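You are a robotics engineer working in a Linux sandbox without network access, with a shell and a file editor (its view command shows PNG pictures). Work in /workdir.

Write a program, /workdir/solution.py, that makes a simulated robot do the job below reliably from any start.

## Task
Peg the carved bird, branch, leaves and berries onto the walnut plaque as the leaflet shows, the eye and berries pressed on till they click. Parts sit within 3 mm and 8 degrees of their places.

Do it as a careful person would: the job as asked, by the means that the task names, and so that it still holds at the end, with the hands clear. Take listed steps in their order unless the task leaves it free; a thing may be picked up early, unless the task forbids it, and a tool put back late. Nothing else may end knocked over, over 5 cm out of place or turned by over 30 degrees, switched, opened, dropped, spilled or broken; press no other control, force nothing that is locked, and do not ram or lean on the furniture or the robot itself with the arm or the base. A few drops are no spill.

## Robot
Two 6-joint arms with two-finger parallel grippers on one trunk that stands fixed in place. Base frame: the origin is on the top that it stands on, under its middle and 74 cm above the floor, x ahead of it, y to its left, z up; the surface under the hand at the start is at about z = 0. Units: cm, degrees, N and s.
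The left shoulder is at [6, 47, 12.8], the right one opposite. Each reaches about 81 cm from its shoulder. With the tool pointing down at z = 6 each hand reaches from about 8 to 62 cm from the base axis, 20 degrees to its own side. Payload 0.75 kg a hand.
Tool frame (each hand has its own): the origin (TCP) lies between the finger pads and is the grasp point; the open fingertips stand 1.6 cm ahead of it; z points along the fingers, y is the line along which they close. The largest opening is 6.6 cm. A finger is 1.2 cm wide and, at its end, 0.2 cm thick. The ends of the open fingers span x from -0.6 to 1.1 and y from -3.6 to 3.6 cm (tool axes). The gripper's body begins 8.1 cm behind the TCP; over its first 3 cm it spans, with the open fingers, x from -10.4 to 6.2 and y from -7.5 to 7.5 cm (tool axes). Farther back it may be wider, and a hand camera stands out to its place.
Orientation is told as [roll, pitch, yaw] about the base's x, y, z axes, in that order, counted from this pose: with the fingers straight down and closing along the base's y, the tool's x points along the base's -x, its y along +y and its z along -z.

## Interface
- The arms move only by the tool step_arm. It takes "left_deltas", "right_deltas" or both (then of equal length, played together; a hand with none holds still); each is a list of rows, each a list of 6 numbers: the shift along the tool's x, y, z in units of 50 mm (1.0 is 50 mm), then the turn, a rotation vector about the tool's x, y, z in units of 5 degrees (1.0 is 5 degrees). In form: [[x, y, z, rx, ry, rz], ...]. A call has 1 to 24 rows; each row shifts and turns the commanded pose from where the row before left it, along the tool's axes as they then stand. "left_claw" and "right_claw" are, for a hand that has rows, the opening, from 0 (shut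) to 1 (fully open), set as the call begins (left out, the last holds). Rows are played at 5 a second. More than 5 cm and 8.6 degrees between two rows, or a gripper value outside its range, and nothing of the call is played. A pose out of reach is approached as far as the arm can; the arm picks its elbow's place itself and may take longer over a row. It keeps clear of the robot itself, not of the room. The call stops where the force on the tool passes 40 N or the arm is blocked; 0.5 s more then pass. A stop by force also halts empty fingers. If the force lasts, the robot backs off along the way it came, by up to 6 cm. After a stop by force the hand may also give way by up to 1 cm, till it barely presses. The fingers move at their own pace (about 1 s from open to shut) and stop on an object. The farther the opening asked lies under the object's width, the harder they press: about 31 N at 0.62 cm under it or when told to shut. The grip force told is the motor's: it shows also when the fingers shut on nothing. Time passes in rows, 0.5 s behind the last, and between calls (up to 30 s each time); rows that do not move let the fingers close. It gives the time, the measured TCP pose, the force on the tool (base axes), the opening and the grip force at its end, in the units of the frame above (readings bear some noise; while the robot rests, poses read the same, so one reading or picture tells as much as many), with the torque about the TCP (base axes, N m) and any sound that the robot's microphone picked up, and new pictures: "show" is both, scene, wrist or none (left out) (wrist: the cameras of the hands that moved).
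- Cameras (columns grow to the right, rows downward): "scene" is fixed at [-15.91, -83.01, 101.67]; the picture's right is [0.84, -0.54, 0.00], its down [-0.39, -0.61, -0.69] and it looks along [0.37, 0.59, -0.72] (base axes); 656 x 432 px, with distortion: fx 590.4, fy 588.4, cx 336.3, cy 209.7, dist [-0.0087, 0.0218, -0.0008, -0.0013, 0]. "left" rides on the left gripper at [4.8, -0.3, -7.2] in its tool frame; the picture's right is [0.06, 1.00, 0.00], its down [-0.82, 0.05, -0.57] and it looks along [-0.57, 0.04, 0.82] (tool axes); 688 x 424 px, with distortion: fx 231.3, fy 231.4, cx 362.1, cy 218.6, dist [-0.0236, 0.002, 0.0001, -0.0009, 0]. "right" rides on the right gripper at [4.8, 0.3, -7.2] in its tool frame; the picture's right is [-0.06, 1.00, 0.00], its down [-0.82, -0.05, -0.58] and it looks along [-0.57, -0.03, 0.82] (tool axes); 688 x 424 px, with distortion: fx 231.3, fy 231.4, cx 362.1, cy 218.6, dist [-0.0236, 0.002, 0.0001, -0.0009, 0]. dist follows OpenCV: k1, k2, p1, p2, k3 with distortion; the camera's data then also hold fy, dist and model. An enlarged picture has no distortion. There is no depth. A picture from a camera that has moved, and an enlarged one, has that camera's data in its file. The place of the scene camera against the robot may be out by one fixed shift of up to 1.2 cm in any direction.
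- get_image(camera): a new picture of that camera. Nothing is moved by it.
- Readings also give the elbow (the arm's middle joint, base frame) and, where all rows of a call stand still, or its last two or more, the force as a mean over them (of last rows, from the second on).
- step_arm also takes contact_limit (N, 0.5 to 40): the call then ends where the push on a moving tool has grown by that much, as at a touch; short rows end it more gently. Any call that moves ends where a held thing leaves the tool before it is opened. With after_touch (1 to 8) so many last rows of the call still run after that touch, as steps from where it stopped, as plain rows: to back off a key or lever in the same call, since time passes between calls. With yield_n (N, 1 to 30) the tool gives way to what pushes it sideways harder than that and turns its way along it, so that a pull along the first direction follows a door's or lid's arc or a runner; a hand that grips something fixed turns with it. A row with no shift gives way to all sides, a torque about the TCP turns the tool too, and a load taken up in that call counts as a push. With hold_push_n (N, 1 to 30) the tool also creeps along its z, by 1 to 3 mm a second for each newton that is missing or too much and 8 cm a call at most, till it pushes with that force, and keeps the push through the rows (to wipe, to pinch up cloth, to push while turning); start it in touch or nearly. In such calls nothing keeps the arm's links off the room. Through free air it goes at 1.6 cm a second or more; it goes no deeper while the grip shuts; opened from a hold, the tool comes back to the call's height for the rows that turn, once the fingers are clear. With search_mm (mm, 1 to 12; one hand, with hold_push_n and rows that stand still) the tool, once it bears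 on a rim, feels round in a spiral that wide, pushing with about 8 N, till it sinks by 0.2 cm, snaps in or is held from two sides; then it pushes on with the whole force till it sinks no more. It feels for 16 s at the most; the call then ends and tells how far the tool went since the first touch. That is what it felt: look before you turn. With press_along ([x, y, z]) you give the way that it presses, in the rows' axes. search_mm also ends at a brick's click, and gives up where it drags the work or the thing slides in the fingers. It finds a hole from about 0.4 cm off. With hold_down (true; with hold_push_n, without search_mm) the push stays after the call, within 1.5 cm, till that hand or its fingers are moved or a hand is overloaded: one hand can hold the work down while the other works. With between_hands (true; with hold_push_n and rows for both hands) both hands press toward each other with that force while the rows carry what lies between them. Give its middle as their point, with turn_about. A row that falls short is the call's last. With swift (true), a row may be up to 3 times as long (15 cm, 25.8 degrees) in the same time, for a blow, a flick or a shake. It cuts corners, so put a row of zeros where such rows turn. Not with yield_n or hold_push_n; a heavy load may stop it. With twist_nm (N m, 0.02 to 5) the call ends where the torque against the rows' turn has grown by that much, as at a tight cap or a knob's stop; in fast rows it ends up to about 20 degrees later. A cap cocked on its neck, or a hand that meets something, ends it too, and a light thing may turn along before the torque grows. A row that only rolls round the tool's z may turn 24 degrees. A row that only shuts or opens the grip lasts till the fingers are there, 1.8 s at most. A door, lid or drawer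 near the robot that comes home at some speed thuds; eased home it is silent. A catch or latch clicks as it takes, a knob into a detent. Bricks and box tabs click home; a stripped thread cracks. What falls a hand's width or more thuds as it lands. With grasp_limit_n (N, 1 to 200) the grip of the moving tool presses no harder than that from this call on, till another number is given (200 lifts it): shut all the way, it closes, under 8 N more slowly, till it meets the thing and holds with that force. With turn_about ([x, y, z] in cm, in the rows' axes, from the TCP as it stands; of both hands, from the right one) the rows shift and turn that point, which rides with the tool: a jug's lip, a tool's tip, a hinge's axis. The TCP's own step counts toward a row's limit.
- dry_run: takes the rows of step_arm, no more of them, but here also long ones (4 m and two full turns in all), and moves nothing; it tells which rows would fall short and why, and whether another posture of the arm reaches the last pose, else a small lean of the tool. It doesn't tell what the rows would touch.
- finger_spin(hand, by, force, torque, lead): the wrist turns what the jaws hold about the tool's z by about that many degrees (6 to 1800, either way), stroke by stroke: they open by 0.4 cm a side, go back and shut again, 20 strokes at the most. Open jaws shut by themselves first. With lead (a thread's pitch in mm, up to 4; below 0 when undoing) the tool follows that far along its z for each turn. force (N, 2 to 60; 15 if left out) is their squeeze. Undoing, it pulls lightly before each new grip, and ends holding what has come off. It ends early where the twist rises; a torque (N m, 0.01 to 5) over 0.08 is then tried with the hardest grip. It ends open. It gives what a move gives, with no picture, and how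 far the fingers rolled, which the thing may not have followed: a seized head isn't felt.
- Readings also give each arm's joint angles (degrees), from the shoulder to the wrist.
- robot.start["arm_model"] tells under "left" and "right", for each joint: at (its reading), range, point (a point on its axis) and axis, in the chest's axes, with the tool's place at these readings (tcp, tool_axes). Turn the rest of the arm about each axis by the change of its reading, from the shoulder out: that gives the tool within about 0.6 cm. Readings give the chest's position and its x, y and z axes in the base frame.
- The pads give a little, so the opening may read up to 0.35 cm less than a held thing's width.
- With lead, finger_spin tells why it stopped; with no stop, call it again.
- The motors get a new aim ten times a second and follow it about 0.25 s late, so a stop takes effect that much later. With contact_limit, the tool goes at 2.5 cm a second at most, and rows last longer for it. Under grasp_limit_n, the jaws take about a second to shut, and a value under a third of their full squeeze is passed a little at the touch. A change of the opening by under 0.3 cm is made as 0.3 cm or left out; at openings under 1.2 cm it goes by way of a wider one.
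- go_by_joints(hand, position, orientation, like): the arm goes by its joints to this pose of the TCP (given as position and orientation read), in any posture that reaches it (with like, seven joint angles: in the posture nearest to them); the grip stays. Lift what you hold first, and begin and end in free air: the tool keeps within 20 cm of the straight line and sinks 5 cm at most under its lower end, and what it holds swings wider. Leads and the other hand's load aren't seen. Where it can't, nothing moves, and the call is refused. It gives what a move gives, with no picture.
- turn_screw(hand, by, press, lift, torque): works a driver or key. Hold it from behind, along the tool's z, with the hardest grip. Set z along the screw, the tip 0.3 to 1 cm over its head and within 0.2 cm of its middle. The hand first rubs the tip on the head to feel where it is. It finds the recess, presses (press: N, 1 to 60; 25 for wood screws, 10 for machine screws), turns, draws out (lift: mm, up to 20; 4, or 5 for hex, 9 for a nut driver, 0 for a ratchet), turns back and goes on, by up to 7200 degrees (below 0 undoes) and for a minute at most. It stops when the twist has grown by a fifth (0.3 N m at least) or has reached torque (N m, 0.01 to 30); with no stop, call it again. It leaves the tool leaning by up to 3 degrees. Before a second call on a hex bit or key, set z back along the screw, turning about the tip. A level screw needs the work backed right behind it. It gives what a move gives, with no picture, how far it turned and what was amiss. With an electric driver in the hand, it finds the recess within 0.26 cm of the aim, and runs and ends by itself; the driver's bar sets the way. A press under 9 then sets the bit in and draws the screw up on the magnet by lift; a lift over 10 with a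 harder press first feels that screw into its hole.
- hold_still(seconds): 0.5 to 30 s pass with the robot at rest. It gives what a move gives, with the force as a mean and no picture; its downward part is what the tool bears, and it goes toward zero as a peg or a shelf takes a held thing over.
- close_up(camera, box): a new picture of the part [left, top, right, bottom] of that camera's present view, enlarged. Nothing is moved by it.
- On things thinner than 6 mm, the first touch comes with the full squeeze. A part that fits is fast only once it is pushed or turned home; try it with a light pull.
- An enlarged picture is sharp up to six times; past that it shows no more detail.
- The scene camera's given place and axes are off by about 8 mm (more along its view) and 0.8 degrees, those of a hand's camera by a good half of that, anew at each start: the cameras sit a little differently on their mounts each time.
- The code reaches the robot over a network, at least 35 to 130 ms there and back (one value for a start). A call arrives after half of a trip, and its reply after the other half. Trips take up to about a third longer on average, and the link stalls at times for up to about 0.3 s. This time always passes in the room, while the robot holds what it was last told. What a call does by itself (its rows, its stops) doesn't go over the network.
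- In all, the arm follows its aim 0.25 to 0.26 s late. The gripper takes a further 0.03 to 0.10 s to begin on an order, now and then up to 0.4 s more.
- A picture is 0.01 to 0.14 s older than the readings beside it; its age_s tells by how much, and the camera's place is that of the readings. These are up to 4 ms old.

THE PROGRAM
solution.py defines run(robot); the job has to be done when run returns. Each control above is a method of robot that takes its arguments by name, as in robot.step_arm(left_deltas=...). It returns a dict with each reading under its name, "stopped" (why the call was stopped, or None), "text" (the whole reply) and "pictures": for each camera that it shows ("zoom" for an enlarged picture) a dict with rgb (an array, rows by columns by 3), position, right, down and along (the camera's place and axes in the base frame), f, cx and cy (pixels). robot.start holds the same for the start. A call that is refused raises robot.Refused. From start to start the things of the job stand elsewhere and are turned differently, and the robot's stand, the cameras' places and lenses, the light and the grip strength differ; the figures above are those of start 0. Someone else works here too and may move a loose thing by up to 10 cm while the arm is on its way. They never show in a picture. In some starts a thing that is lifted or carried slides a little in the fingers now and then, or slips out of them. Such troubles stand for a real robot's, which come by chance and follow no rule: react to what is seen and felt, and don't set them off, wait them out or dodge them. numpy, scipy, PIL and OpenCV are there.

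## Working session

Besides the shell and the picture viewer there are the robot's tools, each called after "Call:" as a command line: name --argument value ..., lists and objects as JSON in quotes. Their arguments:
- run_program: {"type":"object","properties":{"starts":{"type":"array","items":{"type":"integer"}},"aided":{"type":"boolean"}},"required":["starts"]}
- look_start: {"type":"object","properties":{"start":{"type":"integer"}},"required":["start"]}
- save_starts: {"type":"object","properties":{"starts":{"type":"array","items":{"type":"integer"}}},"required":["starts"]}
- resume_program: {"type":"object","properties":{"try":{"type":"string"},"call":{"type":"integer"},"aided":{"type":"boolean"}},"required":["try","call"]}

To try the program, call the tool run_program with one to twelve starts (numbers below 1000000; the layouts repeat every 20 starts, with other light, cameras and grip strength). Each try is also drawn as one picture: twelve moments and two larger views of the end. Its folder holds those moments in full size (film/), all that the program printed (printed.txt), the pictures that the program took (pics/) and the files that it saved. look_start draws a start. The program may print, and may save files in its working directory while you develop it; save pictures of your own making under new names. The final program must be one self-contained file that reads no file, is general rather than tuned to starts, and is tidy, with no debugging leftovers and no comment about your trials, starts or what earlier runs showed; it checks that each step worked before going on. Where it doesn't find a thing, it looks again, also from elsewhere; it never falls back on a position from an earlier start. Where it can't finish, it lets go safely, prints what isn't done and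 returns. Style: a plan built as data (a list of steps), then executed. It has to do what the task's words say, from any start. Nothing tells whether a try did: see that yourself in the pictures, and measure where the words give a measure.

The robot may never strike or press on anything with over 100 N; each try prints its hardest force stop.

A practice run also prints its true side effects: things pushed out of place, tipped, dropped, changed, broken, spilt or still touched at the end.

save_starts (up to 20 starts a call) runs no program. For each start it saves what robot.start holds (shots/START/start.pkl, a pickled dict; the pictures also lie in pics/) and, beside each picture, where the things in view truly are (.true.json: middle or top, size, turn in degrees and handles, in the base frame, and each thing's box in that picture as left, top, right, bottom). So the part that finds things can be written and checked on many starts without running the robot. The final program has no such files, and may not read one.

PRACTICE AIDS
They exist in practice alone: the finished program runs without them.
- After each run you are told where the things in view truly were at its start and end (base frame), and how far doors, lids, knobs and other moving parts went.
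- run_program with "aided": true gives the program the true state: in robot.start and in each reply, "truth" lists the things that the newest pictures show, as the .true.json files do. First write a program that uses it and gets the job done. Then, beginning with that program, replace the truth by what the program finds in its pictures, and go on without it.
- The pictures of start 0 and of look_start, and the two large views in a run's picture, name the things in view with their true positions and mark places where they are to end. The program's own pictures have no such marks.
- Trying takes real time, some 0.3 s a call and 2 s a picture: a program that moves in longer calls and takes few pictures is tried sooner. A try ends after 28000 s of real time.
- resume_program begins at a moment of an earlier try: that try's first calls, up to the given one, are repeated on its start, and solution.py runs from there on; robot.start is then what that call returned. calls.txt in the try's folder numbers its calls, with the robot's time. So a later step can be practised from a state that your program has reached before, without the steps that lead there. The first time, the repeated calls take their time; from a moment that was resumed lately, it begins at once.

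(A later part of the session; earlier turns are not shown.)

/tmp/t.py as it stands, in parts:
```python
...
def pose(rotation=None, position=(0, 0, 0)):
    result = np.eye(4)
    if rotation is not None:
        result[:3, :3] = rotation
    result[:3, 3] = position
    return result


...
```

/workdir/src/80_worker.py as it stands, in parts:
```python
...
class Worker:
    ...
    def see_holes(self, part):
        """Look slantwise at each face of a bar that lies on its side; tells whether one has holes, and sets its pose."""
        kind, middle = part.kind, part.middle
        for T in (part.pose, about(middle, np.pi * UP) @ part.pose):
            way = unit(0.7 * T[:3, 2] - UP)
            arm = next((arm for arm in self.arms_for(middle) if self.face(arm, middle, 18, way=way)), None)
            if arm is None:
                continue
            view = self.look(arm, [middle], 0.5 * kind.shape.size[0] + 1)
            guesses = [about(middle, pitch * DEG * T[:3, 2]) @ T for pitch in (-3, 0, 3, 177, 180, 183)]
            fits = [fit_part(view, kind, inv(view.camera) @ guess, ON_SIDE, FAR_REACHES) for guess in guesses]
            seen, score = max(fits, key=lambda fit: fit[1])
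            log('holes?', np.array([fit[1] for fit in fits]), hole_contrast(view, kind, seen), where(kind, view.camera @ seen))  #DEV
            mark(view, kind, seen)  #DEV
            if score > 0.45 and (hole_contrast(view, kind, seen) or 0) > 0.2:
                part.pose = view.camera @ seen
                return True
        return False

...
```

```bash
cd /workdir && cat src/85_skills.py src/90_run.py
```

```text
# --------------------------------------------------------------------------------- handling parts

# Weights, in the tool's axes, for fitting a part that sits fast between the fingers and one that has slid.
HELD_FAST = np.diag(1 / np.r_[0.3, 0.3, 0.015, np.radians([0.05, 0.1, 5])] ** 2)
HELD_SLID = np.diag(1 / np.r_[0.3, 0.3, 0.3, np.radians([0.1, 5, 5])] ** 2)
# Where the hand aims, beside the place that it sees, in its successive goes at a peg: tool x, tool y and yaw.
PEG_TRIALS = [(0, 0, 0), (0, 0, 0), (0.11, 0, 2), (-0.11, 0, -2), (0, 0.1, -2), (0, -0.1, 2),
              (0.22, 0, 0), (-0.22, 0, 0)]
# The pushes, in turn, that seat a part, that click home a held one, and that click home one under the fingertips.
SEATING, CLICKING, PRESSING = (4, 8), (11, 14), (4, 8, 11, 14, 17, 20, 23, 26, 29)
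SQUEEZE_TO_MOVE, SQUEEZE_TO_PEG = 12, 200
ASKEW = 6 * DEG      # a seated part that is turned farther than this is set anew


@dataclass
class Hold:
    """A part between an arm's fingers, posed in the tool's frame."""
    arm: Arm
    part: Part
    pose: np.ndarray
    grip: Grip
    clicks: int          # the arm's count of clicks when it took the part

    @property
    def caught(self):
        """The part has clicked home, so it must not be lifted."""
        return self.arm.clicks > self.clicks

    @property
    def kind(self):
        return self.part.kind

    @property
    def lost(self):
        return self.arm.opening < 0.5 * min(self.grip.width, 1.6)

    @property
    def hull(self):
        return hand_hull(round(self.grip.width, 1))


def check_hold(worker, hold):
    """See how the part now sits between the fingers; tells whether it was seen."""
    arm, kind = hold.arm, hold.kind
    if hold.lost:
        raise Setback("the part is not between the fingers")
    frame = np.kron(np.eye(2), hold.pose[:3, :3])
    weights = [frame.T @ weight @ frame for weight in (HELD_FAST, HELD_SLID)]
    T, score, view = worker.track(arm, kind, arm.tool @ hold.pose, *weights)
    if score < 0.65:
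        slides = [shift(x, 0, z) @ about(FINGERTIP - 0.4 * UP, [0, pitch * DEG, 0])
                  for x, z, pitch in product((-0.5, 0, 0.5), (-0.3, 0, 0.4), range(-36, 37, 18))]
        slides += [about(FINGERTIP, UP * yaw * DEG) for yaw in (-22, -15, -8, 8, 15, 22)]
        fits = [fit_part(view, kind, arm.fingers @ slide @ hold.pose, LEANING, FAR_REACHES[1:]) for slide in slides]
        seen, better = max(fits, key=lambda fit: fit[1])
        log('slid?', better, tw(inv(hold.pose) @ inv(arm.fingers) @ seen))  #DEV
        if better > score + 0.2:
            T, score = view.camera @ seen, better
            mark(view, kind, seen)  #DEV
    if score > 0.45:
        hold.pose = inv(arm.tool) @ T
    return score > 0.45


def is_slight(change):
    return np.linalg.norm(change[:3, 3]) < 0.3 and np.linalg.norm(twist(change)[3:]) < 6 * DEG


def come_over(worker, part, step):
    """Choose a move, bring the hand over the part and see it from there; gives the move."""
    TAG[0] = 'over'  #DEV
    for attempt in range(3):
        planner = Planner(worker.arms, worker.bench, part, step)
        move = planner.next_move()
        if move is None:
            part.urgent, part.score = False, 0.9 * part.score
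            raise Setback("there is no way to take the part")
        log('MOVE', step.name, move.cost, move.arm.side, 'final' if move.final else where(step.kind, move.end), tw(move.grip.tool), move.grip.opening)  #DEV
        worker.use(move.arm)
        worker.fly(move.arm, shift(0, 0, 3.5) @ move.start @ move.grip.tool)
        level = abs(move.start[2, 2]) > 0.999 or part.kind.round
        weights = (ON_SIDE,) * 2 if on_side(part.kind, move.start) else (LEVEL if level else LEANING, LEANING)
        seen, score, _ = worker.track(move.arm, part.kind, part.pose @ inv(planner.start) @ move.start, *weights)
        if score < 0.45:
            break
        part.pose = seen = levelled(part.kind, seen, planner.heights) if level else seen
        start = worker.bench.on_floor(part.kind, seen)
        if is_slight(inv(move.start) @ start) or (attempt or part.kind.round) and strain(
                move.arm, start @ move.grip.tool, move.grip.hull, planner.heights) < np.inf:
            worker.bench.tried.append(start @ move.grip.tool)
            move.start = seen
            return move
    worker.bench.tried.append(move.start @ move.grip.tool)
    raise Setback("the part was not seen clearly from the hand")


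def pick(worker, part, move):
    """Take the part and lift it a little."""
    TAG[0] = 'pick'  #DEV
    arm, grip = move.arm, move.grip
    goal = move.start @ grip.tool
    part.urgent = True
    arm.set_opening(grip.opening)
    arm.go(shift(*2.2 * approach(goal)) @ goal, 1.0)
    arm.centre(goal, FINGERTIP, 0.12)
    arm.lower(goal, FINGERTIP, 0.4, 5)
    arm.centre(goal, FINGERTIP, 0.15)
    if arm.lower(goal, FINGERTIP, -0.15 * on_side(part.kind, move.start), 5, slack=0.1) > 0.4:
        raise Setback("the fingers met something beside the part")
    arm.set_opening(0, SQUEEZE_TO_PEG if move.final else SQUEEZE_TO_MOVE)
    log('gripped', arm.opening, 'of', grip.width, tw(inv(goal) @ arm.tool))  #DEV
    held = inv(arm.tool) @ move.start
    held[1, 3] = inv(grip.tool)[1, 3]
    worker.hold = hold = Hold(arm, part, held, grip, arm.clicks)
    arm.go(shift(0, 0, 2.5) @ arm.tool, 1.0)
    check_hold(worker, hold)
    return hold


def let_go(worker, hold):
    """Leave the held part where it is."""
    arm = hold.arm
    hold.part.pose = arm.tool @ hold.pose
    arm.set_opening(arm.opening + 2 * FINGER_ROOMS[0])
    worker.hold = None
    arm.go(shift(*3.5 * approach(arm.tool)) @ arm.tool, 1.0)
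    arm.set_opening(WIDEST)


def carry(worker, hold, T):
    worker.fly(hold.arm, T @ inv(hold.pose), apply(hold.pose, hold.kind.shape.corners), hold.part)


def set_down(worker, hold, spot, hand):
    """Lay the held part on this spot of the mat, with the hand turned so."""
    def end():
        return resting(hold.kind, lift(spot[:2], MAT_TOP), hand @ hold.pose[:3, :3])

    TAG[0] = 'down'  #DEV
    carry(worker, hold, shift(0, 0, 2.5) @ end())
    check_hold(worker, hold)
    arm, goal = hold.arm, end() @ inv(hold.pose)
    arm.go(shift(0, 0, 1.2) @ goal, 1.0)
    arm.lower(goal, hold.pose[:3, 3], -0.25, 2.5)
    log('set down', arm.height_over(goal, hold.pose[:3, 3]), arm.force)  #DEV
    arm.ease()
    let_go(worker, hold)


def put_aside(worker, hold):
    """Lay the held part on a free spot of the mat, with the hand leaning as it does now."""
    arm, planner = hold.arm, Planner(worker.arms, worker.bench, hold.part)
    for spot, yaw in product(planner.spots(), np.radians([0, 45, -45, 90, -90, 135, -135, 180])):
        hand = turn([0, 0, yaw]) @ arm.tool[:3, :3]
        end = resting(hold.kind, spot, hand @ hold.pose[:3, :3])
        tool = shift(0, 0, 0.6) @ end @ inv(hold.pose)
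        if planner.is_free(end) and strain(arm, tool, hold.hull, planner.heights) < np.inf:
            return set_down(worker, hold, spot, hand)
    raise Failure("there is no room to lay the part down")


def aim_at_peg(worker, hold, step, place):
    """The tool's pose that seats the held part, from a fresh look at the part and the plaque."""
    if not check_hold(worker, hold):
        raise Setback("the part was not seen between the fingers")
    goal = worker.locate_plaque(hold.arm, hold) @ place @ inv(hold.pose)
    heights = worker.bench.heights(hold.part, step)
    slid = not is_slight(hold.grip.tool @ hold.pose)
    if slid and strain(hold.arm, shift(0, 0, 0.25) @ goal, hold.hull, heights) == np.inf:
        raise Setback("the part has slid too far in the fingers")
    return goal


def peg(worker, hold, step, place):
    """Set the held part on its peg and push it home."""
    TAG[0] = 'peg'  #DEV
    arm = hold.arm
    carry(worker, hold, shift(0, 0, step.peg + 2.5) @ worker.bench.plaque @ place)
    goal = aim_at_peg(worker, hold, step, place)
    for x, y, yaw in PEG_TRIALS:
        arm.go(shift(0, 0, step.peg + 1.0) @ goal, 1.0)
        goal = aim_at_peg(worker, hold, step, place)
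        point = apply(hold.pose, lift(np.mean(step.kind.holes, 0), 0))
        aside = lift(goal[:2, :2] @ [x, y], 0)
        aim = shift(*aside) @ about(apply(goal, point), UP * yaw * DEG * (len(step.kind.holes) == 1)) @ goal
        arm.lower(aim, point, step.peg + 0.25, 4)
        arm.centre(aim, point, 0.05)
        arm.lower(aim, point, step.peg - 0.2, 3)
        arm.lower(aim, point, 0.05, 3, slack=0.12)
        if not hold.caught:
            arm.bear_down(point, SEATING)
        left = arm.height_over(aim, point)
        log('entered', step.name, (x, y, yaw), left, np.round((apply(goal, point) - apply(arm.tool, point)) * 10, 1), arm.force)  #DEV
        entered = left < (0.55 * step.peg if step.click else 0.25)
        if entered and step.click and not hold.caught:
            arm.bear_down(point, CLICKING)
        arm.ease()
        if entered or hold.caught:
            return let_go(worker, hold)
    raise Setback("the part would not go onto its peg")


def press(worker, step, T):
    """Press the part at this seat down onto its peg with the shut fingertips; tells whether it was felt to be down."""
    TAG[0] = 'press'  #DEV
    top = apply(T, [*np.mean(step.kind.holes, 0), step.kind.shape.size[2]])
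    heights = worker.bench.heights(covering=step)
    tools = [hand_pose(top, yaw * DEG, lean * DEG) @ shift(*-FINGERTIP)
             for lean, yaw in product((0, 15, -15), range(0, 360, 30))]
    options = [(strain(arm, shift(0, 0, 0.6) @ tool, hand_hull(0), heights) + 600 * (1 + tool[2, 2]), arm, tool)
               for arm, tool in product(worker.arms_for(top), tools)]
    cost, arm, goal = min(options, key=lambda option: option[0])
    if cost == np.inf:
        raise Setback("the part cannot be pressed")
    worker.use(arm)
    worker.fly(arm, shift(0, 0, 3.5) @ goal)
    seen, score, view = worker.track(arm, step.kind, T, LEVEL, LEANING)
    if score > 0.45:
        goal = shift(*view.toward(apply(seen @ inv(T), top), top[2]) - top) @ goal
    clicks = arm.clicks
    arm.set_opening(0)
    arm.lower(goal, FINGERTIP, step.peg + 0.3, 4)
    arm.centre(goal, FINGERTIP, 0.08)
    arm.lower(goal, FINGERTIP, 0.1, 3, slack=0.05)
    if arm.clicks == clicks:
        arm.bear_down(FINGERTIP, PRESSING if step.click else SEATING)
    left = arm.height_over(goal, FINGERTIP)
    log('pressed', left, arm.force, tilt_of(goal) / DEG)  #DEV
    arm.ease()
    arm.go(shift(0, 0, 3.5) @ arm.tool, 1.0)
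    arm.set_opening(WIDEST)
    return left < 0.25


def seat_error(worker, step, place):
    """How the step's part sits, as a twist from its place; None where the busy arm's camera does not see it there.

    The sideways error is the one that the part has if it is down: a view from above tells little of its height.
    """
    TAG[0] = 'verify'  #DEV
    plaque, placed = worker.locate_plaque(worker.busy), worker.bench.placed
    others = [Part(part.kind, plaque @ part.pose) for name, part in placed.items() if name not in (step.name, step.on)]
    T, score, view = worker.track(worker.busy, step.kind, plaque @ place, LEVEL, LEANING, others)
    seen, due = (apply(where, step.kind.shape.middle) for where in (T, plaque @ place))
    error = twist(inv(plaque @ place) @ shift(*view.toward(seen, due[2]) - seen) @ T)
    error[2] = seen[2] - due[2]
    log('seat', step.name, np.round(error / np.repeat([.1, DEG], 3), 1))  #DEV
    return error if score > 0.4 else None


def settle(worker, step, place, clicks, felt_down):
    """Make sure that the part sits home on its peg, pressing it where it does not; tells whether it does."""
    for presses in range(4):
        if step.click and worker.clicks > clicks:
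            worker.bench.note_placed(step, place)
            return True
        error = seat_error(worker, step, place)
        if error is None or np.hypot(*error[:2]) > 0.45 or np.linalg.norm(error[3:5]) > 15 * DEG:
            return False
        if not step.kind.round and abs(error[5]) > ASKEW:
            return False
        if felt_down and not step.click and error[2] < 0.55 and np.hypot(*error[:2]) < 0.25:
            worker.bench.note_placed(step, place @ flat_pose(*error[:2], 0, error[5]))
            return True
        if presses < 3:
            felt_down = press(worker, step, worker.bench.plaque @ place)
    return False


def recover(worker):
    """Leave the busy hand empty, open and clear of the bench."""
    TAG[0] = 'recover'  #DEV
    for _ in range(3):
        try:
            arm, hold = worker.busy, worker.hold
            if hold and hold.caught:
                arm.ease()
                return let_go(worker, hold)
            if hold:
                arm.set_opening(0)
                hold.part.pose = arm.tool @ hold.pose
                hold.part.pose[2, 3] += worker.bench.floor(hold.part.middle) + 0.7 - hold.part.middle[2]
            if hold and not hold.lost:
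                put_aside(worker, hold)
            else:
                worker.hold = None
                if room_below(worker.bench.heights(), arm.tool, hand_hull(WIDEST)) < 1:
                    arm.go(shift(0, 0, 2.5) @ arm.tool, 1.0)
                arm.set_opening(WIDEST)
            return
        except Setback:
            log('RECOVER FAILED', sys.exc_info()[1])  #DEV
            continue
    raise Failure("the hand cannot get clear")


def advance(worker, step, clicks):
    """Take the next move toward seating a step's part; tells whether the part then sits home."""
    bench = worker.bench
    if bench.plaque_lost:
        worker.find_plaque()
    place = bench.place_of(step)
    if step.click and worker.clicks > clicks:
        return settle(worker, step, place, clicks, True)
    part = worker.find(step.kind)
    off = inv(bench.plaque @ place) @ part.pose
    aligned = tilt_of(off) < 12 * DEG and (step.kind.round or abs(yaw_of(off)) < ASKEW)
    if aligned and np.hypot(*off[:2, 3]) < 0.35:
        if settle(worker, step, place @ flat_pose(0, 0, 0, yaw_of(off) * step.kind.round), clicks, False):
            return True
    move = come_over(worker, part, step)
    hold = pick(worker, part, move)
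    if not move.final:
        set_down(worker, hold, move.end[:3, 3], (move.end @ move.grip.tool)[:3, :3])
        return False
    place = inv(bench.plaque) @ move.end
    peg(worker, hold, step, place)
    return settle(worker, step, place, clicks, True)


def fit_step(worker, step):
    """Bring one part to its place, trying again after setbacks."""
    clicks = worker.clicks
    for _ in range(16):
        try:
            if advance(worker, step, clicks):
                return
        except Setback:
            log('SETBACK', sys.exc_info()[1])  #DEV
            recover(worker)
    raise Failure("there were too many setbacks")


def still_seated(worker, step):
    """Look once more at a part that was placed, and from a second side where the first view is in doubt."""
    bench = worker.bench
    place = bench.place_of(step)
    for target, distance in ((bench.plaque, 21), (bench.plaque @ place, 16), (bench.plaque @ place, 13)):
        if any(worker.face(arm, target[:3, 3], distance) for arm in worker.arms_for(target[:3, 3])):
            error = seat_error(worker, step, place)
            if error is not None and np.hypot(*error[:2]) < 0.25 and (step.kind.round or abs(error[5]) < ASKEW):
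                return True
    return False


def review(worker):
    """Check the finished plaque: press home what has popped out, and strike off what no longer sits in its place."""
    for _ in range(3):
        try:
            if worker.bench.plaque_lost:
                worker.find_plaque()
            for step in CATCHES:
                if worker.clicks < len(CATCHES):
                    press(worker, step, worker.bench.plaque @ worker.bench.place_of(step))
            doubtful = [step for step in PLAN if not step.click or worker.clicks < len(CATCHES)]
            for step in [step for step in doubtful if not still_seated(worker, step)]:
                log('UNSEATED', step.name)  #DEV
                del worker.bench.placed[step.name]
            return
        except Setback:
            log('SETBACK', sys.exc_info()[1])  #DEV
            recover(worker)
    raise Failure("the finished plaque could not be checked")


def stand_clear(worker):
    """Lay down what is still held, and take the busy hand back to its rest."""
    try:
        if worker.hold:
            recover(worker)
    except Failure:
        worker.busy.set_opening(WIDEST)
    try:
        worker.use(None)
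    except Setback:
        print("A hand could not go back to its rest.")


def run(robot):
    arms = [Arm(robot, side) for side in ("left", "right")]
    worker = Worker(arms, None)
    try:
        worker.bench = Bench(calibrate(arms))
        for _ in range(3):
            for step in PLAN:
                if step.name not in worker.bench.placed:
                    fit_step(worker, step)
            review(worker)
            if len(worker.bench.placed) == len(PLAN):
                break
        if worker.clicks < len(CATCHES):
            raise Failure("the eye or a berry has not clicked home")
    except (Failure, Setback, robot.Refused) as trouble:
        print(f"Stopped: {trouble}.")
    stand_clear(worker)
    undone = [step.name for step in PLAN if not worker.bench or step.name not in worker.bench.placed]
    print("Not done: " + ", ".join(undone) + "." if undone else "All parts are on the plaque.")
```

```bash
cd /workdir && cat src/75_grips.py; cat devtools.py e11.py; cat t8.py
```

```text
# --------------------------------------------------------------------------------- choosing grips

FINGER_ROOMS = (0.6, 0.35)    # how far each open finger stands off the part: as a rule, and in a tight spot
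ROOMY = 2.4                   # a grip is roomy where the fingers could open so much wider than the part
CAMERA_IN_TOOL = np.array([4.8, 0, -7.2])


@dataclass(eq=False)
class Grip:
    tool: np.ndarray     # the tool's pose in the part's frame
    width: float
    opening: float
    cost: float

    @property
    def hull(self):
        return hand_hull(round(self.width, 1), round(self.opening, 1))


def grips_at(kind, point, orientation, depth, cost):
    """The grips whose pads close on this point, so deep behind their tips; none where the part would squirt out."""
    tool = pose(orientation, point) @ shift(-FINGERTIP[0], 0, depth - FINGERTIP[2])
    x, y, z = (apply(inv(tool), kind.shape.points) - FINGERTIP).T
    inner, pad, outer = (y[(abs(x) < half) & (z < 0.3)] for half in (0.3, 0.55, 0.7))
    if len(inner) < 4:
        return []
    slope, width = max(outer.max() - inner.max(), inner.min() - outer.min()) / 0.4, np.ptp(pad)
    return [Grip(tool @ shift(0, (pad.min() + pad.max()) / 2, 0), width, width + 2 * room,
                 cost + 8 * slope ** 2 + 8 * (FINGER_ROOMS[0] - room))
            for room in FINGER_ROOMS if slope < 0.4 and width + 2 * room < WIDEST]


@lru_cache(maxsize=None)
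def top_grips(kind, roll, yaws, leans, offsets, cants=(0,), gaps=(0.25, 0.5)):
    """Grips from above on a part that lies with this roll; the hand leans along its pads and is canted across them."""
    rolled = pose(turn([roll * DEG, 0, 0]))
    bottom = apply(rolled, kind.shape.corners)[:, 2].min()
    middle = apply(rolled, [0, 0, kind.shape.middle[2]])
    grips = []
    for yaw, lean, cant, offset, gap in product(*map(np.radians, (yaws, leans, cants)), offsets, gaps):
        height = gap + 0.5 * abs(np.sin(lean)) + 0.3 * np.cos(lean) + abs(cant)
        if height < kind.shape.size[2] - 0.15:
            point = [offset * np.cos(yaw), middle[1] + offset * np.sin(yaw), bottom + height]
            T = inv(rolled) @ hand_pose(point, yaw, lean)
            cost = (lean / (22 * DEG)) ** 2 + abs(cant) / (3 * DEG)
            cost += 6 * (gap - 0.25) + 4 * abs(offset) / kind.shape.size[0]
            grips += grips_at(kind, T[:3, 3], T[:3, :3] @ turn([cant, 0, 0]), 0.3, cost)
    for grip in grips:
        sight = apply(inv(grip.tool), kind.shape.corners) - CAMERA_IN_TOOL
        grip.cost += 3 * ((sight[:, 0] / sight[:, 2]).max() > 0.08)
    return grips


def pegging_grips(kind):
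    return top_grips(kind, 0, (0,) if kind.round else (0, 180), range(-40, 41, 10), kind.grip_points)


def moving_grips(kind, roll):
    if kind.round:
        yaws = (0, 90, 180, 270) if roll % 180 else (0,)
        return top_grips(kind, roll, yaws, range(-40, 41, 10), (-0.25, 0, 0.25), (0, -12, 12))
    offsets = tuple(np.linspace(-1, 1, 9) * kind.shape.size[0] / 3)
    return top_grips(kind, roll, range(0, 360, 15), (-30, -15, 0, 15, 30), offsets, (0, -12, 12))


def tipping_grips(kind, roll):
    """Grips on the upper half of a bar, from which it can be set down on its edge to topple over."""
    return top_grips(kind, roll, (0, 180), (-20, 0, 20), kind.grip_points, gaps=(0.9, 1.0))


def end_grips_at(kind, tool, cost):
    """The grips with the tool at this pose that have both ends of the part well inside the pads, facing each other."""
    X = apply(inv(tool), kind.shape.points) - FINGERTIP
    inside = np.minimum(0.5 - 0.15 * X[:, 2] - abs(X[:, 0]), -X[:, 2])
    low, high = X[inside > -0.3, 1].min(initial=0), X[inside > -0.3, 1].max(initial=0)
    ends = [(inside > 0) & (abs(X[:, 1] - y) < 0.04) for y in (low, high)]
    bite, width = min(inside[end].max(initial=0) for end in ends), high - low
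    if bite < 0.12:
        return []
    askew = np.linalg.norm(X[ends[0], None, ::2] - X[ends[1], ::2], axis=2).min() / width
    return [Grip(tool @ shift(0, (low + high) / 2, 0), width, width + 2 * room,
                 cost + 10 * max(0, 0.4 - bite) + (askew / 0.1) ** 2 + 8 * (FINGER_ROOMS[0] - room))
            for room in FINGER_ROOMS if askew < 0.25 and width + 2 * room < WIDEST]


@lru_cache(maxsize=None)
def rolling_grips(kind, roll, pitch):
    """The best grips on the ends of a part that lies so, for each lean from which the hand can roll it upright."""
    T, floor = lying(kind, 0 * UP, 0, roll, pitch), height_map([])
    middle, grips = (0, 0, 0.45 * kind.shape.size[2]), []
    for side, lean, yaw in product((1, -1) if abs(roll) > 135 else (np.sign(roll),), range(25, 51, 5), (90, -90)):
        hand = turn([(side * lean - roll) * DEG, 0, 0]) @ hand_pose((0, 0, 0), yaw * DEG)[:3, :3]
        options = []
        for skew, x, z in product(range(-16, 17, 4), np.arange(-0.45, 0.5, 0.15), np.arange(0, 1, 0.15)):
            tool = pose(turn([0, 0, skew * DEG]) @ hand, middle) @ shift(*[x, 0, z] - FINGERTIP)
            options += end_grips_at(kind, tool, (skew / 20) ** 2 + abs(x) + z)
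        clear = (grip for grip in sorted(options, key=lambda grip: grip.cost)
                 if room_below(floor, T @ grip.tool, grip.hull) > 0.04)
        grips += islice(clear, 2)
    return grips


def roll_of(T):
    """A part's roll about its length, to the nearest quarter turn, in degrees."""
    roll = int(90 * round(np.arctan2(T[2, 1], T[2, 2]) / DEG / 90))
    return 180 if roll == -180 else roll


def same_poses(kind, T):
    """The poses that look alike: an upright bead may be turned at will."""
    if not kind.round or T[2, 2] < 0.7:
        return [T]
    return [T @ flat_pose(0, 0, 0, spin * DEG - yaw_of(T)) for spin in range(0, 360, 15)]


def strain(arm, tool, hull, heights):
    """How awkward it is for the arm to come down to this pose; infinite where it cannot."""
    if tool[2, 2] > -0.6:
        return np.inf
    room = room_below(heights, tool, hull)
    q, over = (arm.joints_for(shift(0, 0, z) @ tool) if room > 0 else None for z in (0, 3.5))
    if q is None or over is None:
        return np.inf
    stretch, lean, twisted = np.degrees([0.96 - over[2], np.arccos(-tool[2, 2] * 0.9999), abs(q[5])])
    return (max(0, stretch) / 18) ** 2 + (max(0, lean - 30) / 15) ** 2 + max(0, twisted - 150) / 20


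def best_pose(arm, kind, T, grip, heights):
    """The least strain of this grip on a part at this pose, and the part's pose that gives it."""
    def cost(tool):
        crowded = room_below(heights, tool, hand_hull(round(grip.width + ROOMY, 1))) < 0
        return strain(arm, tool, grip.hull, heights) + 2 * crowded

    return min(((cost(option @ grip.tool), option) for option in same_poses(kind, T)), key=lambda choice: choice[0])


@dataclass
class Move:
    """One carry of a part: onto its peg, or to a spot from which it is taken anew."""
    cost: float
    arm: Arm
    grip: Grip
    start: np.ndarray
    end: np.ndarray
    final: bool


def resting(kind, spot, rotation):
    """The pose of a part that is turned so and touches the floor at this spot's height."""
    return pose(rotation, spot - UP * (kind.shape.corners @ rotation[2]).min())


def lying(kind, spot, yaw, roll, pitch=0):
    return resting(kind, spot, Rotation.from_euler("xyz", [roll, pitch, yaw], degrees=True).as_matrix())


class Planner:
    """Chooses how a part gets to the peg of a step."""

    def __init__(self, arms, bench, part, step=None):
        self.arms, self.bench, self.part, self.kind = arms, bench, part, part.kind
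        self.start, self.heights = bench.on_floor(part.kind, part.pose), bench.heights(without=part)
        unclear = height_map([footprint(other.kind, other.pose, 1) for other in bench.unclear])
        bare = (abs(self.heights - MAT_TOP) < 0.01) & (unclear == 0)
        self.free_mat = cv2.distanceTransform(bare.astype(np.uint8), cv2.DIST_L2, 3) / MAP_SCALE
        if step:
            seat, heights = bench.plaque @ bench.place_of(step), bench.heights(without=part, covering=step)
            endings = [(*best_pose(arm, self.kind, seat, grip, heights), arm, grip)
                       for arm in arms for grip in pegging_grips(self.kind)]
            self.endings = [ending for ending in endings if ending[0] < np.inf]

    def taking(self, arm, T, grip):
        """The least cost of this grip on the part at this pose, and the pose; what was tried before costs more."""
        cost, start = best_pose(arm, self.kind, T, grip, self.heights)
        for tool in self.bench.tried if cost < np.inf else ():
            change = inv(tool) @ start @ grip.tool
            cost += 1.5 * (np.linalg.norm(change[:3, 3]) < 1.2 and np.trace(change[:3, :3]) > 1 + 2 * np.cos(18 * DEG))
        return cost + grip.cost, start

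    def direct(self, T):
        """The best move from this pose straight onto the peg, or None."""
        best = None
        for cost, seat, arm, grip in sorted(self.endings, key=lambda ending: ending[0] + ending[3].cost):
            if roll_of(T) == 0 and (best is None or cost + grip.cost < best.cost):
                more, start = self.taking(arm, T, grip)
                if cost + more < (best.cost if best else np.inf):
                    best = Move(cost + more, arm, grip, start, seat, True)
        return best

    def holds(self, T, grips):
        """The grips that can take the part at this pose, cheapest first."""
        options = [(*self.taking(arm, T, grip), arm, grip) for arm in self.arms for grip in grips
                   if (T @ grip.tool)[2, 2] < -0.6]
        return sorted((option for option in options if option[0] < np.inf), key=lambda option: option[0])

    def spots(self):
        """Free places on the mat, the near and roomy ones first."""
        steps = np.stack(np.meshgrid(np.arange(-31, 32, 2.5), np.arange(-8, 15, 2.5)), -1).reshape(-1, 2)
        points = apply(self.bench.plaque, lift(steps, MAT_TOP - PLAQUE_TOP))
        room = height_at(self.free_mat, points)
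        points, room = points[room > 2.5], room[room > 2.5]
        points = points[np.argsort(np.linalg.norm(points - self.part.middle, axis=1) - 4 * np.minimum(room, 6))]
        return [*points[:16], *points[16::4]]

    def is_free(self, T):
        return height_at(self.free_mat, apply(T, self.kind.shape.corners)).min() > 1.2

    def rolling_holds(self, T):
        if self.kind.bar:
            return self.holds(T, tipping_grips(self.kind, roll_of(T)))
        roll, pitch = np.degrees([np.arctan2(T[2, 1], T[2, 2]), -np.arcsin(T[2, 0])])
        return self.holds(T, rolling_grips(self.kind, 5 * round(roll / 5), 2 * round(pitch / 2)))

    def outlook(self, T):
        """The cost of going on from this pose."""
        if roll_of(T) == 0:
            move = self.direct(T)
            return move.cost if move else np.inf
        return min([hold[0] for hold in self.rolling_holds(T)], default=np.inf)

    def set_down(self, holds, rolls):
        """The best move with one of these holds that leaves the part with one of these rolls, or None.

        With each roll come the roll and the pitch that the part makes up for by itself once it is let go.
        """
        best, outlooks = None, {}
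        for rank, spot in enumerate(self.spots()):
            for (roll, short, pitch), yaw in product(rolls, range(0, 360, 30)):
                end = lying(self.kind, spot, yaw, roll + short, pitch)
                for cost, start, arm, grip in holds if self.is_free(end) else ():
                    cost += 0.15 * rank + (short / 10) ** 2 + (pitch / 8) ** 2
                    if cost < (best.cost if best else np.inf):
                        cost += strain(arm, end @ grip.tool, grip.hull, self.heights)
                    if cost < (best.cost if best else np.inf):
                        if (rank, yaw, roll) not in outlooks:
                            outlooks[rank, yaw, roll] = self.outlook(lying(self.kind, spot, yaw, roll))
                        cost += outlooks[rank, yaw, roll]
                    if cost < (best.cost if best else np.inf):
                        best = Move(cost, arm, grip, start, end, False)
            if best and rank >= 3:
                break
        return best

    def next_move(self):
        T, roll = self.start, roll_of(self.start)
        if roll == 0:
            move = self.direct(T)
            if move is None or move.cost > 7:
                detour = self.set_down(self.holds(T, moving_grips(self.kind, 0))[:8], [(0, 0, 0)])
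                move = detour if detour and (move is None or detour.cost + 2 < move.cost) else move
            return move
        if self.kind.bar:
            rolls = [(end, short * np.sign(end or roll), 0)
                     for end, short in product((90, -90) if roll == 180 else (0,), (40, 45))]
        elif roll == 180:
            rolls = [(side, short * np.sign(side), pitch)
                     for side, short, pitch in product((90, -90), (0, 10), (0, -8, 8))]
        else:
            rolls = [(0, short * np.sign(roll), 0) for short in (0, 10, 20)]
        return (self.set_down(self.rolling_holds(T), rolls)
                or self.set_down(self.holds(T, moving_grips(self.kind, roll))[:8], [(roll, 0, 0)]))
import pickle,sys
np.set_printoptions(precision=2,suppress=True,linewidth=200)
SHOTS=[];TAG=[''];EXTRA={};VERBOSE=0;TRACE=0;CALLS=[0];NOW=[0]
def keep(arm,view,reply):
    CALLS[0]+=1
    p=dict(reply['pictures']['zoom']);p['rgb']=cv2.imencode('.png',p['rgb'][...,::-1])[1]
    p.update(tag=TAG[0],hand=arm.side,camera=view.camera,fingers=arm.fingers,opening=arm.opening,truth=reply.get('truth'),q=arm.q,extra=dict(EXTRA),mat=arm.mat,call=CALLS[0],fits=[])
    view.s=p;SHOTS.append(p)
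def dump(robot,**k): pickle.dump((SHOTS,dict({k:v for k,v in robot.start.items() if k!='pictures'},**k)),open('shots.pkl','wb'))
LOG=open('log.txt','w')
def log(*a): print(f'[{CALLS[0]} s{len(SHOTS)-1} {NOW[0]:.0f}s]',*[round(float(x),2) if isinstance(x,(float,np.floating)) else x for x in a],file=LOG,flush=True)
def odd(arm,reply):
    CALLS[0]+=1;NOW[0]=reply['time_s']
    ls=[l for l in reply['text'].split('\n') if l and not l.startswith(('left','right','chest','time_s','hardest','stops so','stopped in'))]
    if (ls or reply.get('stopped')) and reply['time_s']>0: log('REPLY',reply.get('stopped'),ls,np.round(arm.q/DEG) if reply.get('stopped') else '')
def trace(arm,what,error,goal=None):
    if TRACE: log('  ',what,np.round(error*10,1),'' if goal is None else np.round(turn_vector(goal[:3,:3]@arm.tool[:3,:3].T)/DEG,1),arm.force,'lag',np.round((arm.aim-arm.q)/DEG,1))
def tw(T): x=twist(T);return f'{np.round(x[:3]*10,1)}mm {np.round(x[3:]/DEG,1)}deg'
def where(kind,T): return f'{kind.name} at {np.round(apply(T,kind.shape.middle),1)} yaw {np.arctan2(T[1,0],T[0,0])/DEG:.0f} tilt {tilt_of(T)/DEG:.0f}'
def mark(view,kind,T,prior=None): view.s["prior"]=prior;view.s['fits'].append((kind if isinstance(kind,str) else kind.name,T))
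_run=run
def run(robot):
    try: _run(robot)
    finally: dump(robot)
from t2 import *
arms,b=setup(72);part=[p for p in b.loose if p.kind is BRANCH][0]
for spot,yaw,roll in (((27.4,5.3,3.0),-82,90),((27.4,5.3,3.0),98,-90),((44,-19,1.2),-82,90),((44,-19,1.2),-82,-90),((47,3,1.2),90,180),((16,0,0),90,90),((47,3,1.2),90,90),((47,3,1.2),90,-90)):
    T=lying(BRANCH,np.array(spot),yaw,roll);part.pose=shift(*np.r_[spot[:2],0]-np.r_[apply(T,BRANCH.shape.middle)[:2],0])@T;t0=time.time()
    m=Planner(arms,b,part,PLAN[0]).next_move()
    print(spot,yaw,roll,m and (round(m.cost,1),m.arm.side,where(BRANCH,m.end),round(m.grip.width,2),round(m.grip.opening,2),round(180-tilt_of(m.end@m.grip.tool)/DEG)),f'{time.time()-t0:.0f}s')
```

```bash
cd /workdir && python - <<'E'
import re
p='src/80_worker.py';s=open(p).read()
s=s.replace("Look slantwise at each face of a bar that lies on its side; tells whether one has holes, and sets its pose.","Look slantwise at each face of a bar that is on its side; tells whether one has holes, and sets its pose.")
open(p,'w').write(s)
E
python tidy.py /tmp/t.py; cat src/50_arm.py src/55_servo.py src/60_calibration.py; ls shots; ls runs | tail -30; sed -n 90,110p runs/037_start72/calls.txt
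```

```text
undefined set()
unused set()
unused attrs set()
2113 lines


# -------------------------------------------------------------------------------------- the arms

JOINTS = [0, 1, 3, 4, 5, 6]
SIDE_BOUND = 57.0           # beyond this y stand a wall on the left and other people's things on the right
ELBOW_BOUNDS = (-55.0, 52.0)


class Chain:
    """Forward and inverse kinematics of an arm, as its motors read it."""

    def __init__(self, start, side):
        model, chest = start["arm_model"][side], [0, 0, start["chest position"][2]]
        self.zero = np.radians(model["at"])[JOINTS]
        self.limits = np.radians(model["range"])[JOINTS]
        self.points = np.array(model["point"])[JOINTS] + chest
        self.axes = unit(np.array(model["axis"])[JOINTS])
        rotation = Rotation.from_matrix(np.transpose(model["tool_axes"])).as_matrix()
        self.tool = pose(rotation, np.add(model["tcp"], chest))
        self.upright = self.frames(np.zeros(6))

    def frames(self, q):
        """The tool's pose, and each joint's axis and a point on it."""
        R, p, axes, points = np.eye(3), np.zeros(3), [], []
        for axis, point, angle in zip(self.axes, self.points, q - self.zero):
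            axes.append(R @ axis)
            points.append(R @ point + p)
            R = R @ turn(axis * angle)
            p = points[-1] - R @ point
        return pose(R, p) @ self.tool, np.array(axes), np.array(points)

    def forward(self, q):
        return self.frames(q)[0]

    def jacobian(self, q):
        T, axes, points = self.frames(q)
        return T, np.r_[np.cross(axes, T[:3, 3] - points).T, axes.T]

    def inverse(self, goal, q):
        """The joints next to q that give this pose, or None."""
        q = np.array(q, float)
        for _ in range(30):
            T, J = self.jacobian(q)
            error = np.r_[goal[:3, 3] - T[:3, 3], turn_vector(goal[:3, :3] @ T[:3, :3].T)]
            if abs(error).max() < 1e-5:
                return q
            step = np.linalg.solve(J.T @ J + 1e-6 * np.eye(6), J.T @ error)
            q += step / max(1, abs(step).max() / 0.5)
        return None

    def solve(self, goal):
        """The joints for this pose with the elbow up, in closed form; None where it is out of easy reach."""
        tool, axes, (_, shoulder, elbow, _, wrist, _) = self.upright
        upper, lower = np.linalg.norm(elbow - shoulder), np.linalg.norm(wrist - elbow)
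        x, y, z = goal[:3, 3] - goal[:3, 2] * (tool[2, 3] - wrist[2]) - shoulder
        span = np.sqrt(x * x + y * y + z * z)
        if not 0.3 < span / (upper + lower) < 0.985:
            return None
        waist, slope = np.arctan2(y, x), np.arccos(z / span)
        first = slope - np.arccos((upper ** 2 + span ** 2 - lower ** 2) / (2 * upper * span))
        first -= np.arcsin((elbow[0] - shoulder[0]) / upper)
        second = slope + np.arccos((lower ** 2 + span ** 2 - upper ** 2) / (2 * lower * span))
        R = (turn([0, 0, waist]) @ turn([0, second, 0])).T @ goal[:3, :3]
        q = np.array([waist, first, second - first, np.arctan2(R[1, 2], R[0, 2]), np.arccos(R[2, 2]),
                      np.arctan2(R[2, 1], -R[2, 0])]) * np.sign(axes.sum(1))
        inside = (q > self.limits[:, 0] + 8 * DEG) & (q < self.limits[:, 1] - 8 * DEG)
        elbow_y = shoulder[1] + upper * np.sin(first) * np.sin(waist)
        return q if inside.all() and q[4] > 12 * DEG and ELBOW_BOUNDS[0] < elbow_y < ELBOW_BOUNDS[1] else None


def read_tool(reply, side):
    rotation = Rotation.from_euler("xyz", reply[side + "_orientation"], degrees=True).as_matrix()
    return pose(rotation @ np.diag([-1.0, 1, -1]), reply[side + "_position"])


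# How far each joint's aim lies from its angle while it turns down and while it turns up.
LAG = np.radians([[-0.17, -1.7, -0.5, -0.25, -0.2, -0.25], [0.17, 0.35, 0.5, 0.25, 0.3, 0.25]])
# The torque, in N cm, that each joint gives for a radian between its aim and its angle.
STIFFNESS = np.array([4300, 26500, 22700, 1040, 3700, 1040])
STILL = [0.0] * 6
ROW_UNITS = np.repeat([5, 5 * DEG], 3)
WIDEST = 6.6
HARDEST_PUSH = 34


def approach(tool):
    """The steepest way up that slides along the pads."""
    return unit(UP - tool[2, 1] * tool[:3, 1])


class Arm:
    """One arm with its camera.  Poses are true ones: the readings corrected by self.errors."""

    def __init__(self, robot, side):
        self.robot, self.side, self.sign = robot, side, 1 if side == "left" else -1
        self.chain = Chain(robot.start, side)
        self.lens = robot.start["pictures"][side]
        self.mount = inv(read_tool(robot.start, side)) @ View(self.lens).read
        self.fingers = inv(self.mount)
        self.errors = np.zeros(15)
        self.mat = MAT_TONE
        self.clicks = 0
        self.note(robot.start)
        self.aim = self.q + LAG.mean(0)

    def note(self, reply):
        angles = np.radians(reply[self.side + "_joint angles"])[JOINTS]
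        q = self.chain.inverse(read_tool(reply, self.side), angles)
        self.q = angles if q is None else q
        self.opening = reply[self.side + "_gripper_width"]
        self.force = np.array(reply[self.side + "_contact_force"])
        self.listen(reply)
        self.reply = reply  #DEV
        odd(self, reply)  #DEV

    def listen(self, reply):
        """Count the catches that have taken, less those that have come out again."""
        for line in reply["text"].splitlines():
            if line.startswith("heard"):
                self.clicks += line.count("snap") + line.count("click") - line.count("pop")

    def camera_at(self, q, errors):
        return shift(*errors[6:9]) @ self.chain.forward(q + errors[:6]) @ self.mount @ from_twist(errors[9:])

    def tool_at(self, q):
        return self.camera_at(q, self.errors) @ self.fingers

    @property
    def tool(self):
        return self.tool_at(self.q)

    @property
    def camera(self):
        return self.camera_at(self.q, self.errors)

    def reading_for(self, tool):
        """The pose that the robot reads when the tool is truly at this one."""
        return shift(*-self.errors[6:9]) @ tool @ inv(self.mount @ from_twist(self.errors[9:]) @ self.fingers)

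    def joints_for(self, tool):
        """The joint readings that bring the tool to this pose, or None where it is out of easy reach."""
        q = self.chain.solve(self.reading_for(tool))
        return None if q is None else q - self.errors[:6]

    def rows_between(self, start, end, stride):
        """Rows for step_arm that lead the aim from these joint angles to those, each joint at an even pace."""
        count = 1
        while True:
            poses = [self.chain.forward(aim) for aim in np.linspace(start, end, count + 1)]
            steps = np.array([twist(inv(a) @ b) for a, b in zip(poses, poses[1:])])
            excess = (np.linalg.norm(steps.reshape(-1, 2, 3), axis=2) / [stride, 8 * DEG]).max()
            if excess <= 1:
                return (steps / ROW_UNITS).tolist()
            count = int(count * excess) + 1

    def play(self, aims, stride=4.0):
        """Lead the motors' aim through these joint angles."""
        rows = [row for a, b in zip([self.aim, *aims], aims) for row in self.rows_between(a, b, stride)]
        rows += [STILL] * (len(rows) > 1)
        for first in range(0, len(rows), 24):
            reply = self.robot.step_arm(**{self.side + "_deltas": rows[first:first + 24]})
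            self.note(reply)
            if reply["stopped"] or "out of reach" in reply["text"]:
                log('STOP', [l for l in reply['text'].splitlines() if 'reach' in l], np.round(self.q / DEG), np.round(np.array(aims) / DEG).tolist())  #DEV
                self.aim = self.q
                raise Setback("the arm was stopped")
        self.aim = aims[-1]

    def travel(self, path, stride=4.0):
        """Go through these joint angles, aiming beyond each by what the joints' friction holds back."""
        self.play([q + np.where(end > start, LAG[1], LAG[0])
                   for start, end in zip([self.q, *path], path) for q in (start, end)], stride)

    def go(self, tool, stride=4.0):
        """Go straight to a pose; one that is close by need not be within easy reach."""
        q = self.joints_for(tool)
        if q is None:
            q = self.chain.inverse(self.reading_for(tool), self.q)
            if q is None or abs(q - self.q).max() > 25 * DEG:
                raise Setback("a pose is out of reach")
            q -= self.errors[:6]
        self.travel([q], stride)

    def nudge(self, offset, rotation=(0, 0, 0)):
        """Shift and turn the aim a little, in the base's axes."""
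        T = self.chain.forward(self.aim)
        aim = self.chain.inverse(pose(turn(rotation) @ T[:3, :3], T[:3, 3] + offset), self.aim)
        if aim is None:
            raise Setback("a pose is out of reach")
        self.play([aim], 1.0)

    def miss(self, goal, point, down=0.0):
        """How far a point of the tool is from the line on which the fingers come down to goal."""
        error = apply(goal, point) - apply(self.tool, point)
        way = approach(goal)
        return error[:2] + way[:2] / way[2] * max(0.0, -error[2] - down)

    def steer(self, goal, point, down, slack=0.0):
        """One short step that lowers the aim and draws a point of the tool to within slack of its line."""
        error = self.miss(goal, point, down)
        error *= max(0.0, 1 - slack / (np.linalg.norm(error) + 1e-9))
        askew = turn_vector(goal[:3, :3] @ self.tool[:3, :3].T)
        trace(self, 'steer', apply(goal, point) - apply(self.tool, point), goal)  #DEV
        self.nudge([*np.clip(0.7 * error, -0.4, 0.4), -down], 0.5 * askew * (np.linalg.norm(askew) > 1.2 * DEG))

    def centre(self, goal, point, tolerance):
        """Bring a point of the tool straight over its place."""
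        for _ in range(10):
            if np.linalg.norm(self.miss(goal, point)) < tolerance:
                break
            self.steer(goal, point, 0)

    def height_over(self, goal, point):
        return (apply(self.tool, point) - apply(goal, point))[2]

    def lower(self, goal, point, until, push, slack=0.0):
        """Go down until the point is so high over its place, or the hand pushes so hard; gives the height left."""
        free, clicks = np.clip(self.force[2], 4, 8), self.clicks
        for _ in range(40):
            before = self.height_over(goal, point)
            if before < until + 0.08 or self.force[2] > free + push or self.clicks > clicks:
                break
            self.steer(goal, point, np.clip(0.4 * (before - until), 0.18, 0.25 if slack else 0.6), slack)
            if before - self.height_over(goal, point) > 0.08:
                free = np.clip(self.force[2], 2, 8)
        return self.height_over(goal, point)

    def lean(self, aim):
        """Change the push on what the hand bears on; tells whether it went without a stop, which ends the push."""
        try:
            self.play([aim], 1.0)
        except Setback:
            return False
        return True

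    def bear_down(self, point, pushes):
        """Press straight down with a point of the tool, harder and harder, until a catch takes or the point slips off.

        Each joint gives just its torque for the force, so the hand yields sideways and does not cock the part.
        """
        clicks, start = self.clicks, apply(self.tool, point)
        lag = np.where(np.arange(6) == 1, LAG[1], LAG.mean(0))
        for push in pushes:
            _, axes, points = self.chain.frames(self.q + self.errors[:6])
            torques = np.cross(axes, apply(self.tool, point) - self.errors[6:9] - points) @ (-push * UP)
            stopped = not self.lean(self.q + lag + torques / STIFFNESS)
            log('  bear', push, np.round(apply(self.tool, point), 2), self.force, self.clicks - clicks)  #DEV
            slipped = np.hypot(*(apply(self.tool, point) - start)[:2]) > 0.45
            if stopped or slipped or self.clicks > clicks or self.force[2] > HARDEST_PUSH:
                break

    def ease(self):
        """Take back most of the push, without moving and without pulling."""
        self.lean(0.35 * self.aim + 0.65 * (self.q + LAG.mean(0)))

    def set_opening(self, opening, squeeze=None):
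        """Open or shut the fingers; a squeeze that is given holds from now on."""
        order = {self.side + "_deltas": [STILL], self.side + "_claw": float(np.clip(opening / WIDEST, 0, 1))}
        self.note(self.robot.step_arm(**order, **{"grasp_limit_n": squeeze} if squeeze else {}))

    def look(self, points=None, margin=0.0):
        """An enlarged picture of the part of the view that holds these points."""
        camera = self.camera
        height, width = self.lens["rgb"].shape[:2]
        box = np.array([60, 0, width - 28, height - 64])
        if points is not None:
            X = apply(inv(camera), points)
            depth = np.maximum(X[:, 2:], 1)
            pixels = X[:, :2] / depth * self.lens["f"] + [self.lens["cx"], self.lens["cy"]]
            spare = margin * self.lens["f"] / depth
            size = np.array([width, height])
            low, high = np.clip((pixels - spare).min(0), 0, size), np.clip((pixels + spare).max(0), 0, size)
            half = size / 2 * np.clip(((high - low) / size).max(), 1 / 6, 1)
            middle = np.clip((low + high) / 2, half, size - half)
            box = np.r_[middle - half, middle + half]
        reply = self.robot.close_up(camera=self.side, box=np.rint(box).astype(int).tolist())
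        self.listen(reply)
        view = View(reply["pictures"]["zoom"])
        view.camera, view.mat = camera, self.mat
        view.hidden = finger_mask(view, self.fingers, self.opening)
        keep(self, view, reply)  #DEV
        return view


# ------------------------------------------------------------------------------------ calibration

# Spread of an arm's errors: six joint offsets, the shift of its foot, the twist of its camera's mount.
ERROR_SPREAD = np.r_[np.radians([0.5, 0.2, 0.2, 2, 2, 3]), 0.5, 0.2, 0.1, 0.3, 0.35, 0.6, np.radians([0.25] * 3)]
# Hand poses for looking at the plaque: shift from its middle, yaw and pitch, for the left hand.
PLAQUE_LOOKS = [(0, 3, 12, 0, 0), (0, 4, 9, -90, 0), (0, 4, 9, -170, 0), (-4, 8, 9, -60, -30), (-3, 10, 7, -70, 25),
                (-2, 6, 9, 70, 15), (-3, 3, 9, -10, -25)]


def adjust(arms, plaque, sightings):
    """Fit the arms' errors and the plaque's place to the sightings; gives the plaque's pose."""
    def residuals(x):
        place = flat_pose(x[0], x[1], PLAQUE_TOP, x[2])
        errors = dict(zip(arms, x[3:].reshape(-1, 15) * ERROR_SPREAD))
        return np.concatenate([x[3:]] + [
            whiten @ twist(inv(arm.camera_at(q, errors[arm]) @ seen) @ place) for arm, q, seen, whiten in sightings])

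    start = np.concatenate([[*plaque[:2, 3], yaw_of(plaque)]] + [arm.errors / ERROR_SPREAD for arm in arms])
    x = least_squares(residuals, start, loss="soft_l1", f_scale=3, max_nfev=15).x
    for arm, errors in zip(arms, x[3:].reshape(-1, 15)):
        arm.errors = errors * ERROR_SPREAD
    return flat_pose(x[0], x[1], PLAQUE_TOP, x[2])


def sight_plaque(arm, around, span, yaws):
    """The plaque's pose in the camera's frame and its information, or None."""
    view = arm.look()
    _, rough = search_plaque(view, around, span, yaws)
    seen, information, share = fit_plaque(view, inv(view.camera) @ rough, pose_weight(2, 6 * DEG))
    return (seen, information) if share > 0.5 else None


def find_fingers(arm):
    """Find out where the fingers stand before the camera."""
    tips = np.concatenate(finger_outlines(FINGER, arm.opening))
    fingers, share = fit_fingers(arm.look(apply(arm.tool, tips), 0.8), arm.fingers, arm.opening)
    log('fingers', share, twist(inv(arm.fingers) @ fingers))  #DEV
    if share > 0.5:
        arm.fingers = fingers


def rest_pose(arm):
    return hand_pose([31, 38 * arm.sign, 22])


def calibrate(arms):
    """Find the plaque, and learn from views of it how far each arm's readings are off."""
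    for arm in arms:
        find_fingers(arm)
        arm.go(rest_pose(arm))
    plaque, sightings = None, []
    for arm in arms:
        for x, y, z, yaw, pitch in PLAQUE_LOOKS:
            middle = np.array([32, 0, PLAQUE_TOP]) if plaque is None else plaque[:3, 3]
            arm.go(hand_pose(middle + [x, y * arm.sign, z], yaw * arm.sign * DEG, pitch * DEG))
            if plaque is None:
                sighting = sight_plaque(arm, middle[:2], 26, np.radians(np.arange(0, 360, 3)))
            else:
                sighting = sight_plaque(arm, middle[:2], 18, yaw_of(plaque) + np.radians(np.arange(-12, 13, 2)))
            if sighting:
                seen, information = sighting
                spread = np.linalg.inv(information) + np.linalg.inv(pose_weight(0.03, 0.1 * DEG))
                sightings.append((arm, arm.q, seen, np.linalg.inv(np.linalg.cholesky(spread))))
                plaque = adjust(arms, arm.camera @ seen if plaque is None else plaque, sightings)
        arm.go(rest_pose(arm))
        if sum(sighting[0] is arm for sighting in sightings) < 4:
            raise Failure("the plaque was not seen")
    for arm,q,seen,w in sightings*VERBOSE: print(arm.side,np.round(twist(inv(arm.camera_at(q,arm.errors)@seen)@plaque)/np.repeat([1,DEG],3),2))  #DEV
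    if VERBOSE: print(np.round(plaque[:2,3],2),yaw_of(plaque)/DEG,[np.round(a.errors/ERROR_SPREAD,1) for a in arms])  #DEV
    return plaque
0
1
10
11
12
13
14
15
16
17
18
19
2
3
4
5
6
7
72
8
9
036_start47
036_start50
036_start51
036_start55
036_start58
037_start60
037_start61
037_start63
037_start64
037_start65
037_start66
037_start68
037_start69
037_start72
037_start73
037_start74
037_start76
038_start72
039_start72
040_start72
041_start72
042_start72
900_start0
900_start1
900_start13
900_start16
900_start2
900_start34
900_start7
900_start9
90 145.1 s step_arm
91 145.9 s step_arm
92 146.8 s step_arm
93 147.6 s step_arm
94 148.3 s step_arm
95 149.2 s step_arm
96 150.0 s step_arm
97 151.4 s step_arm
98 152.2 s step_arm
99 154.3 s step_arm
100 158.1 s step_arm
101 161.3 s step_arm
102 161.4 s close_up
103 164.4 s step_arm
104 164.5 s close_up
105 167.0 s step_arm
106 167.1 s close_up
107 168.8 s step_arm
108 168.9 s close_up
109 171.3 s step_arm
110 171.4 s close_up
```

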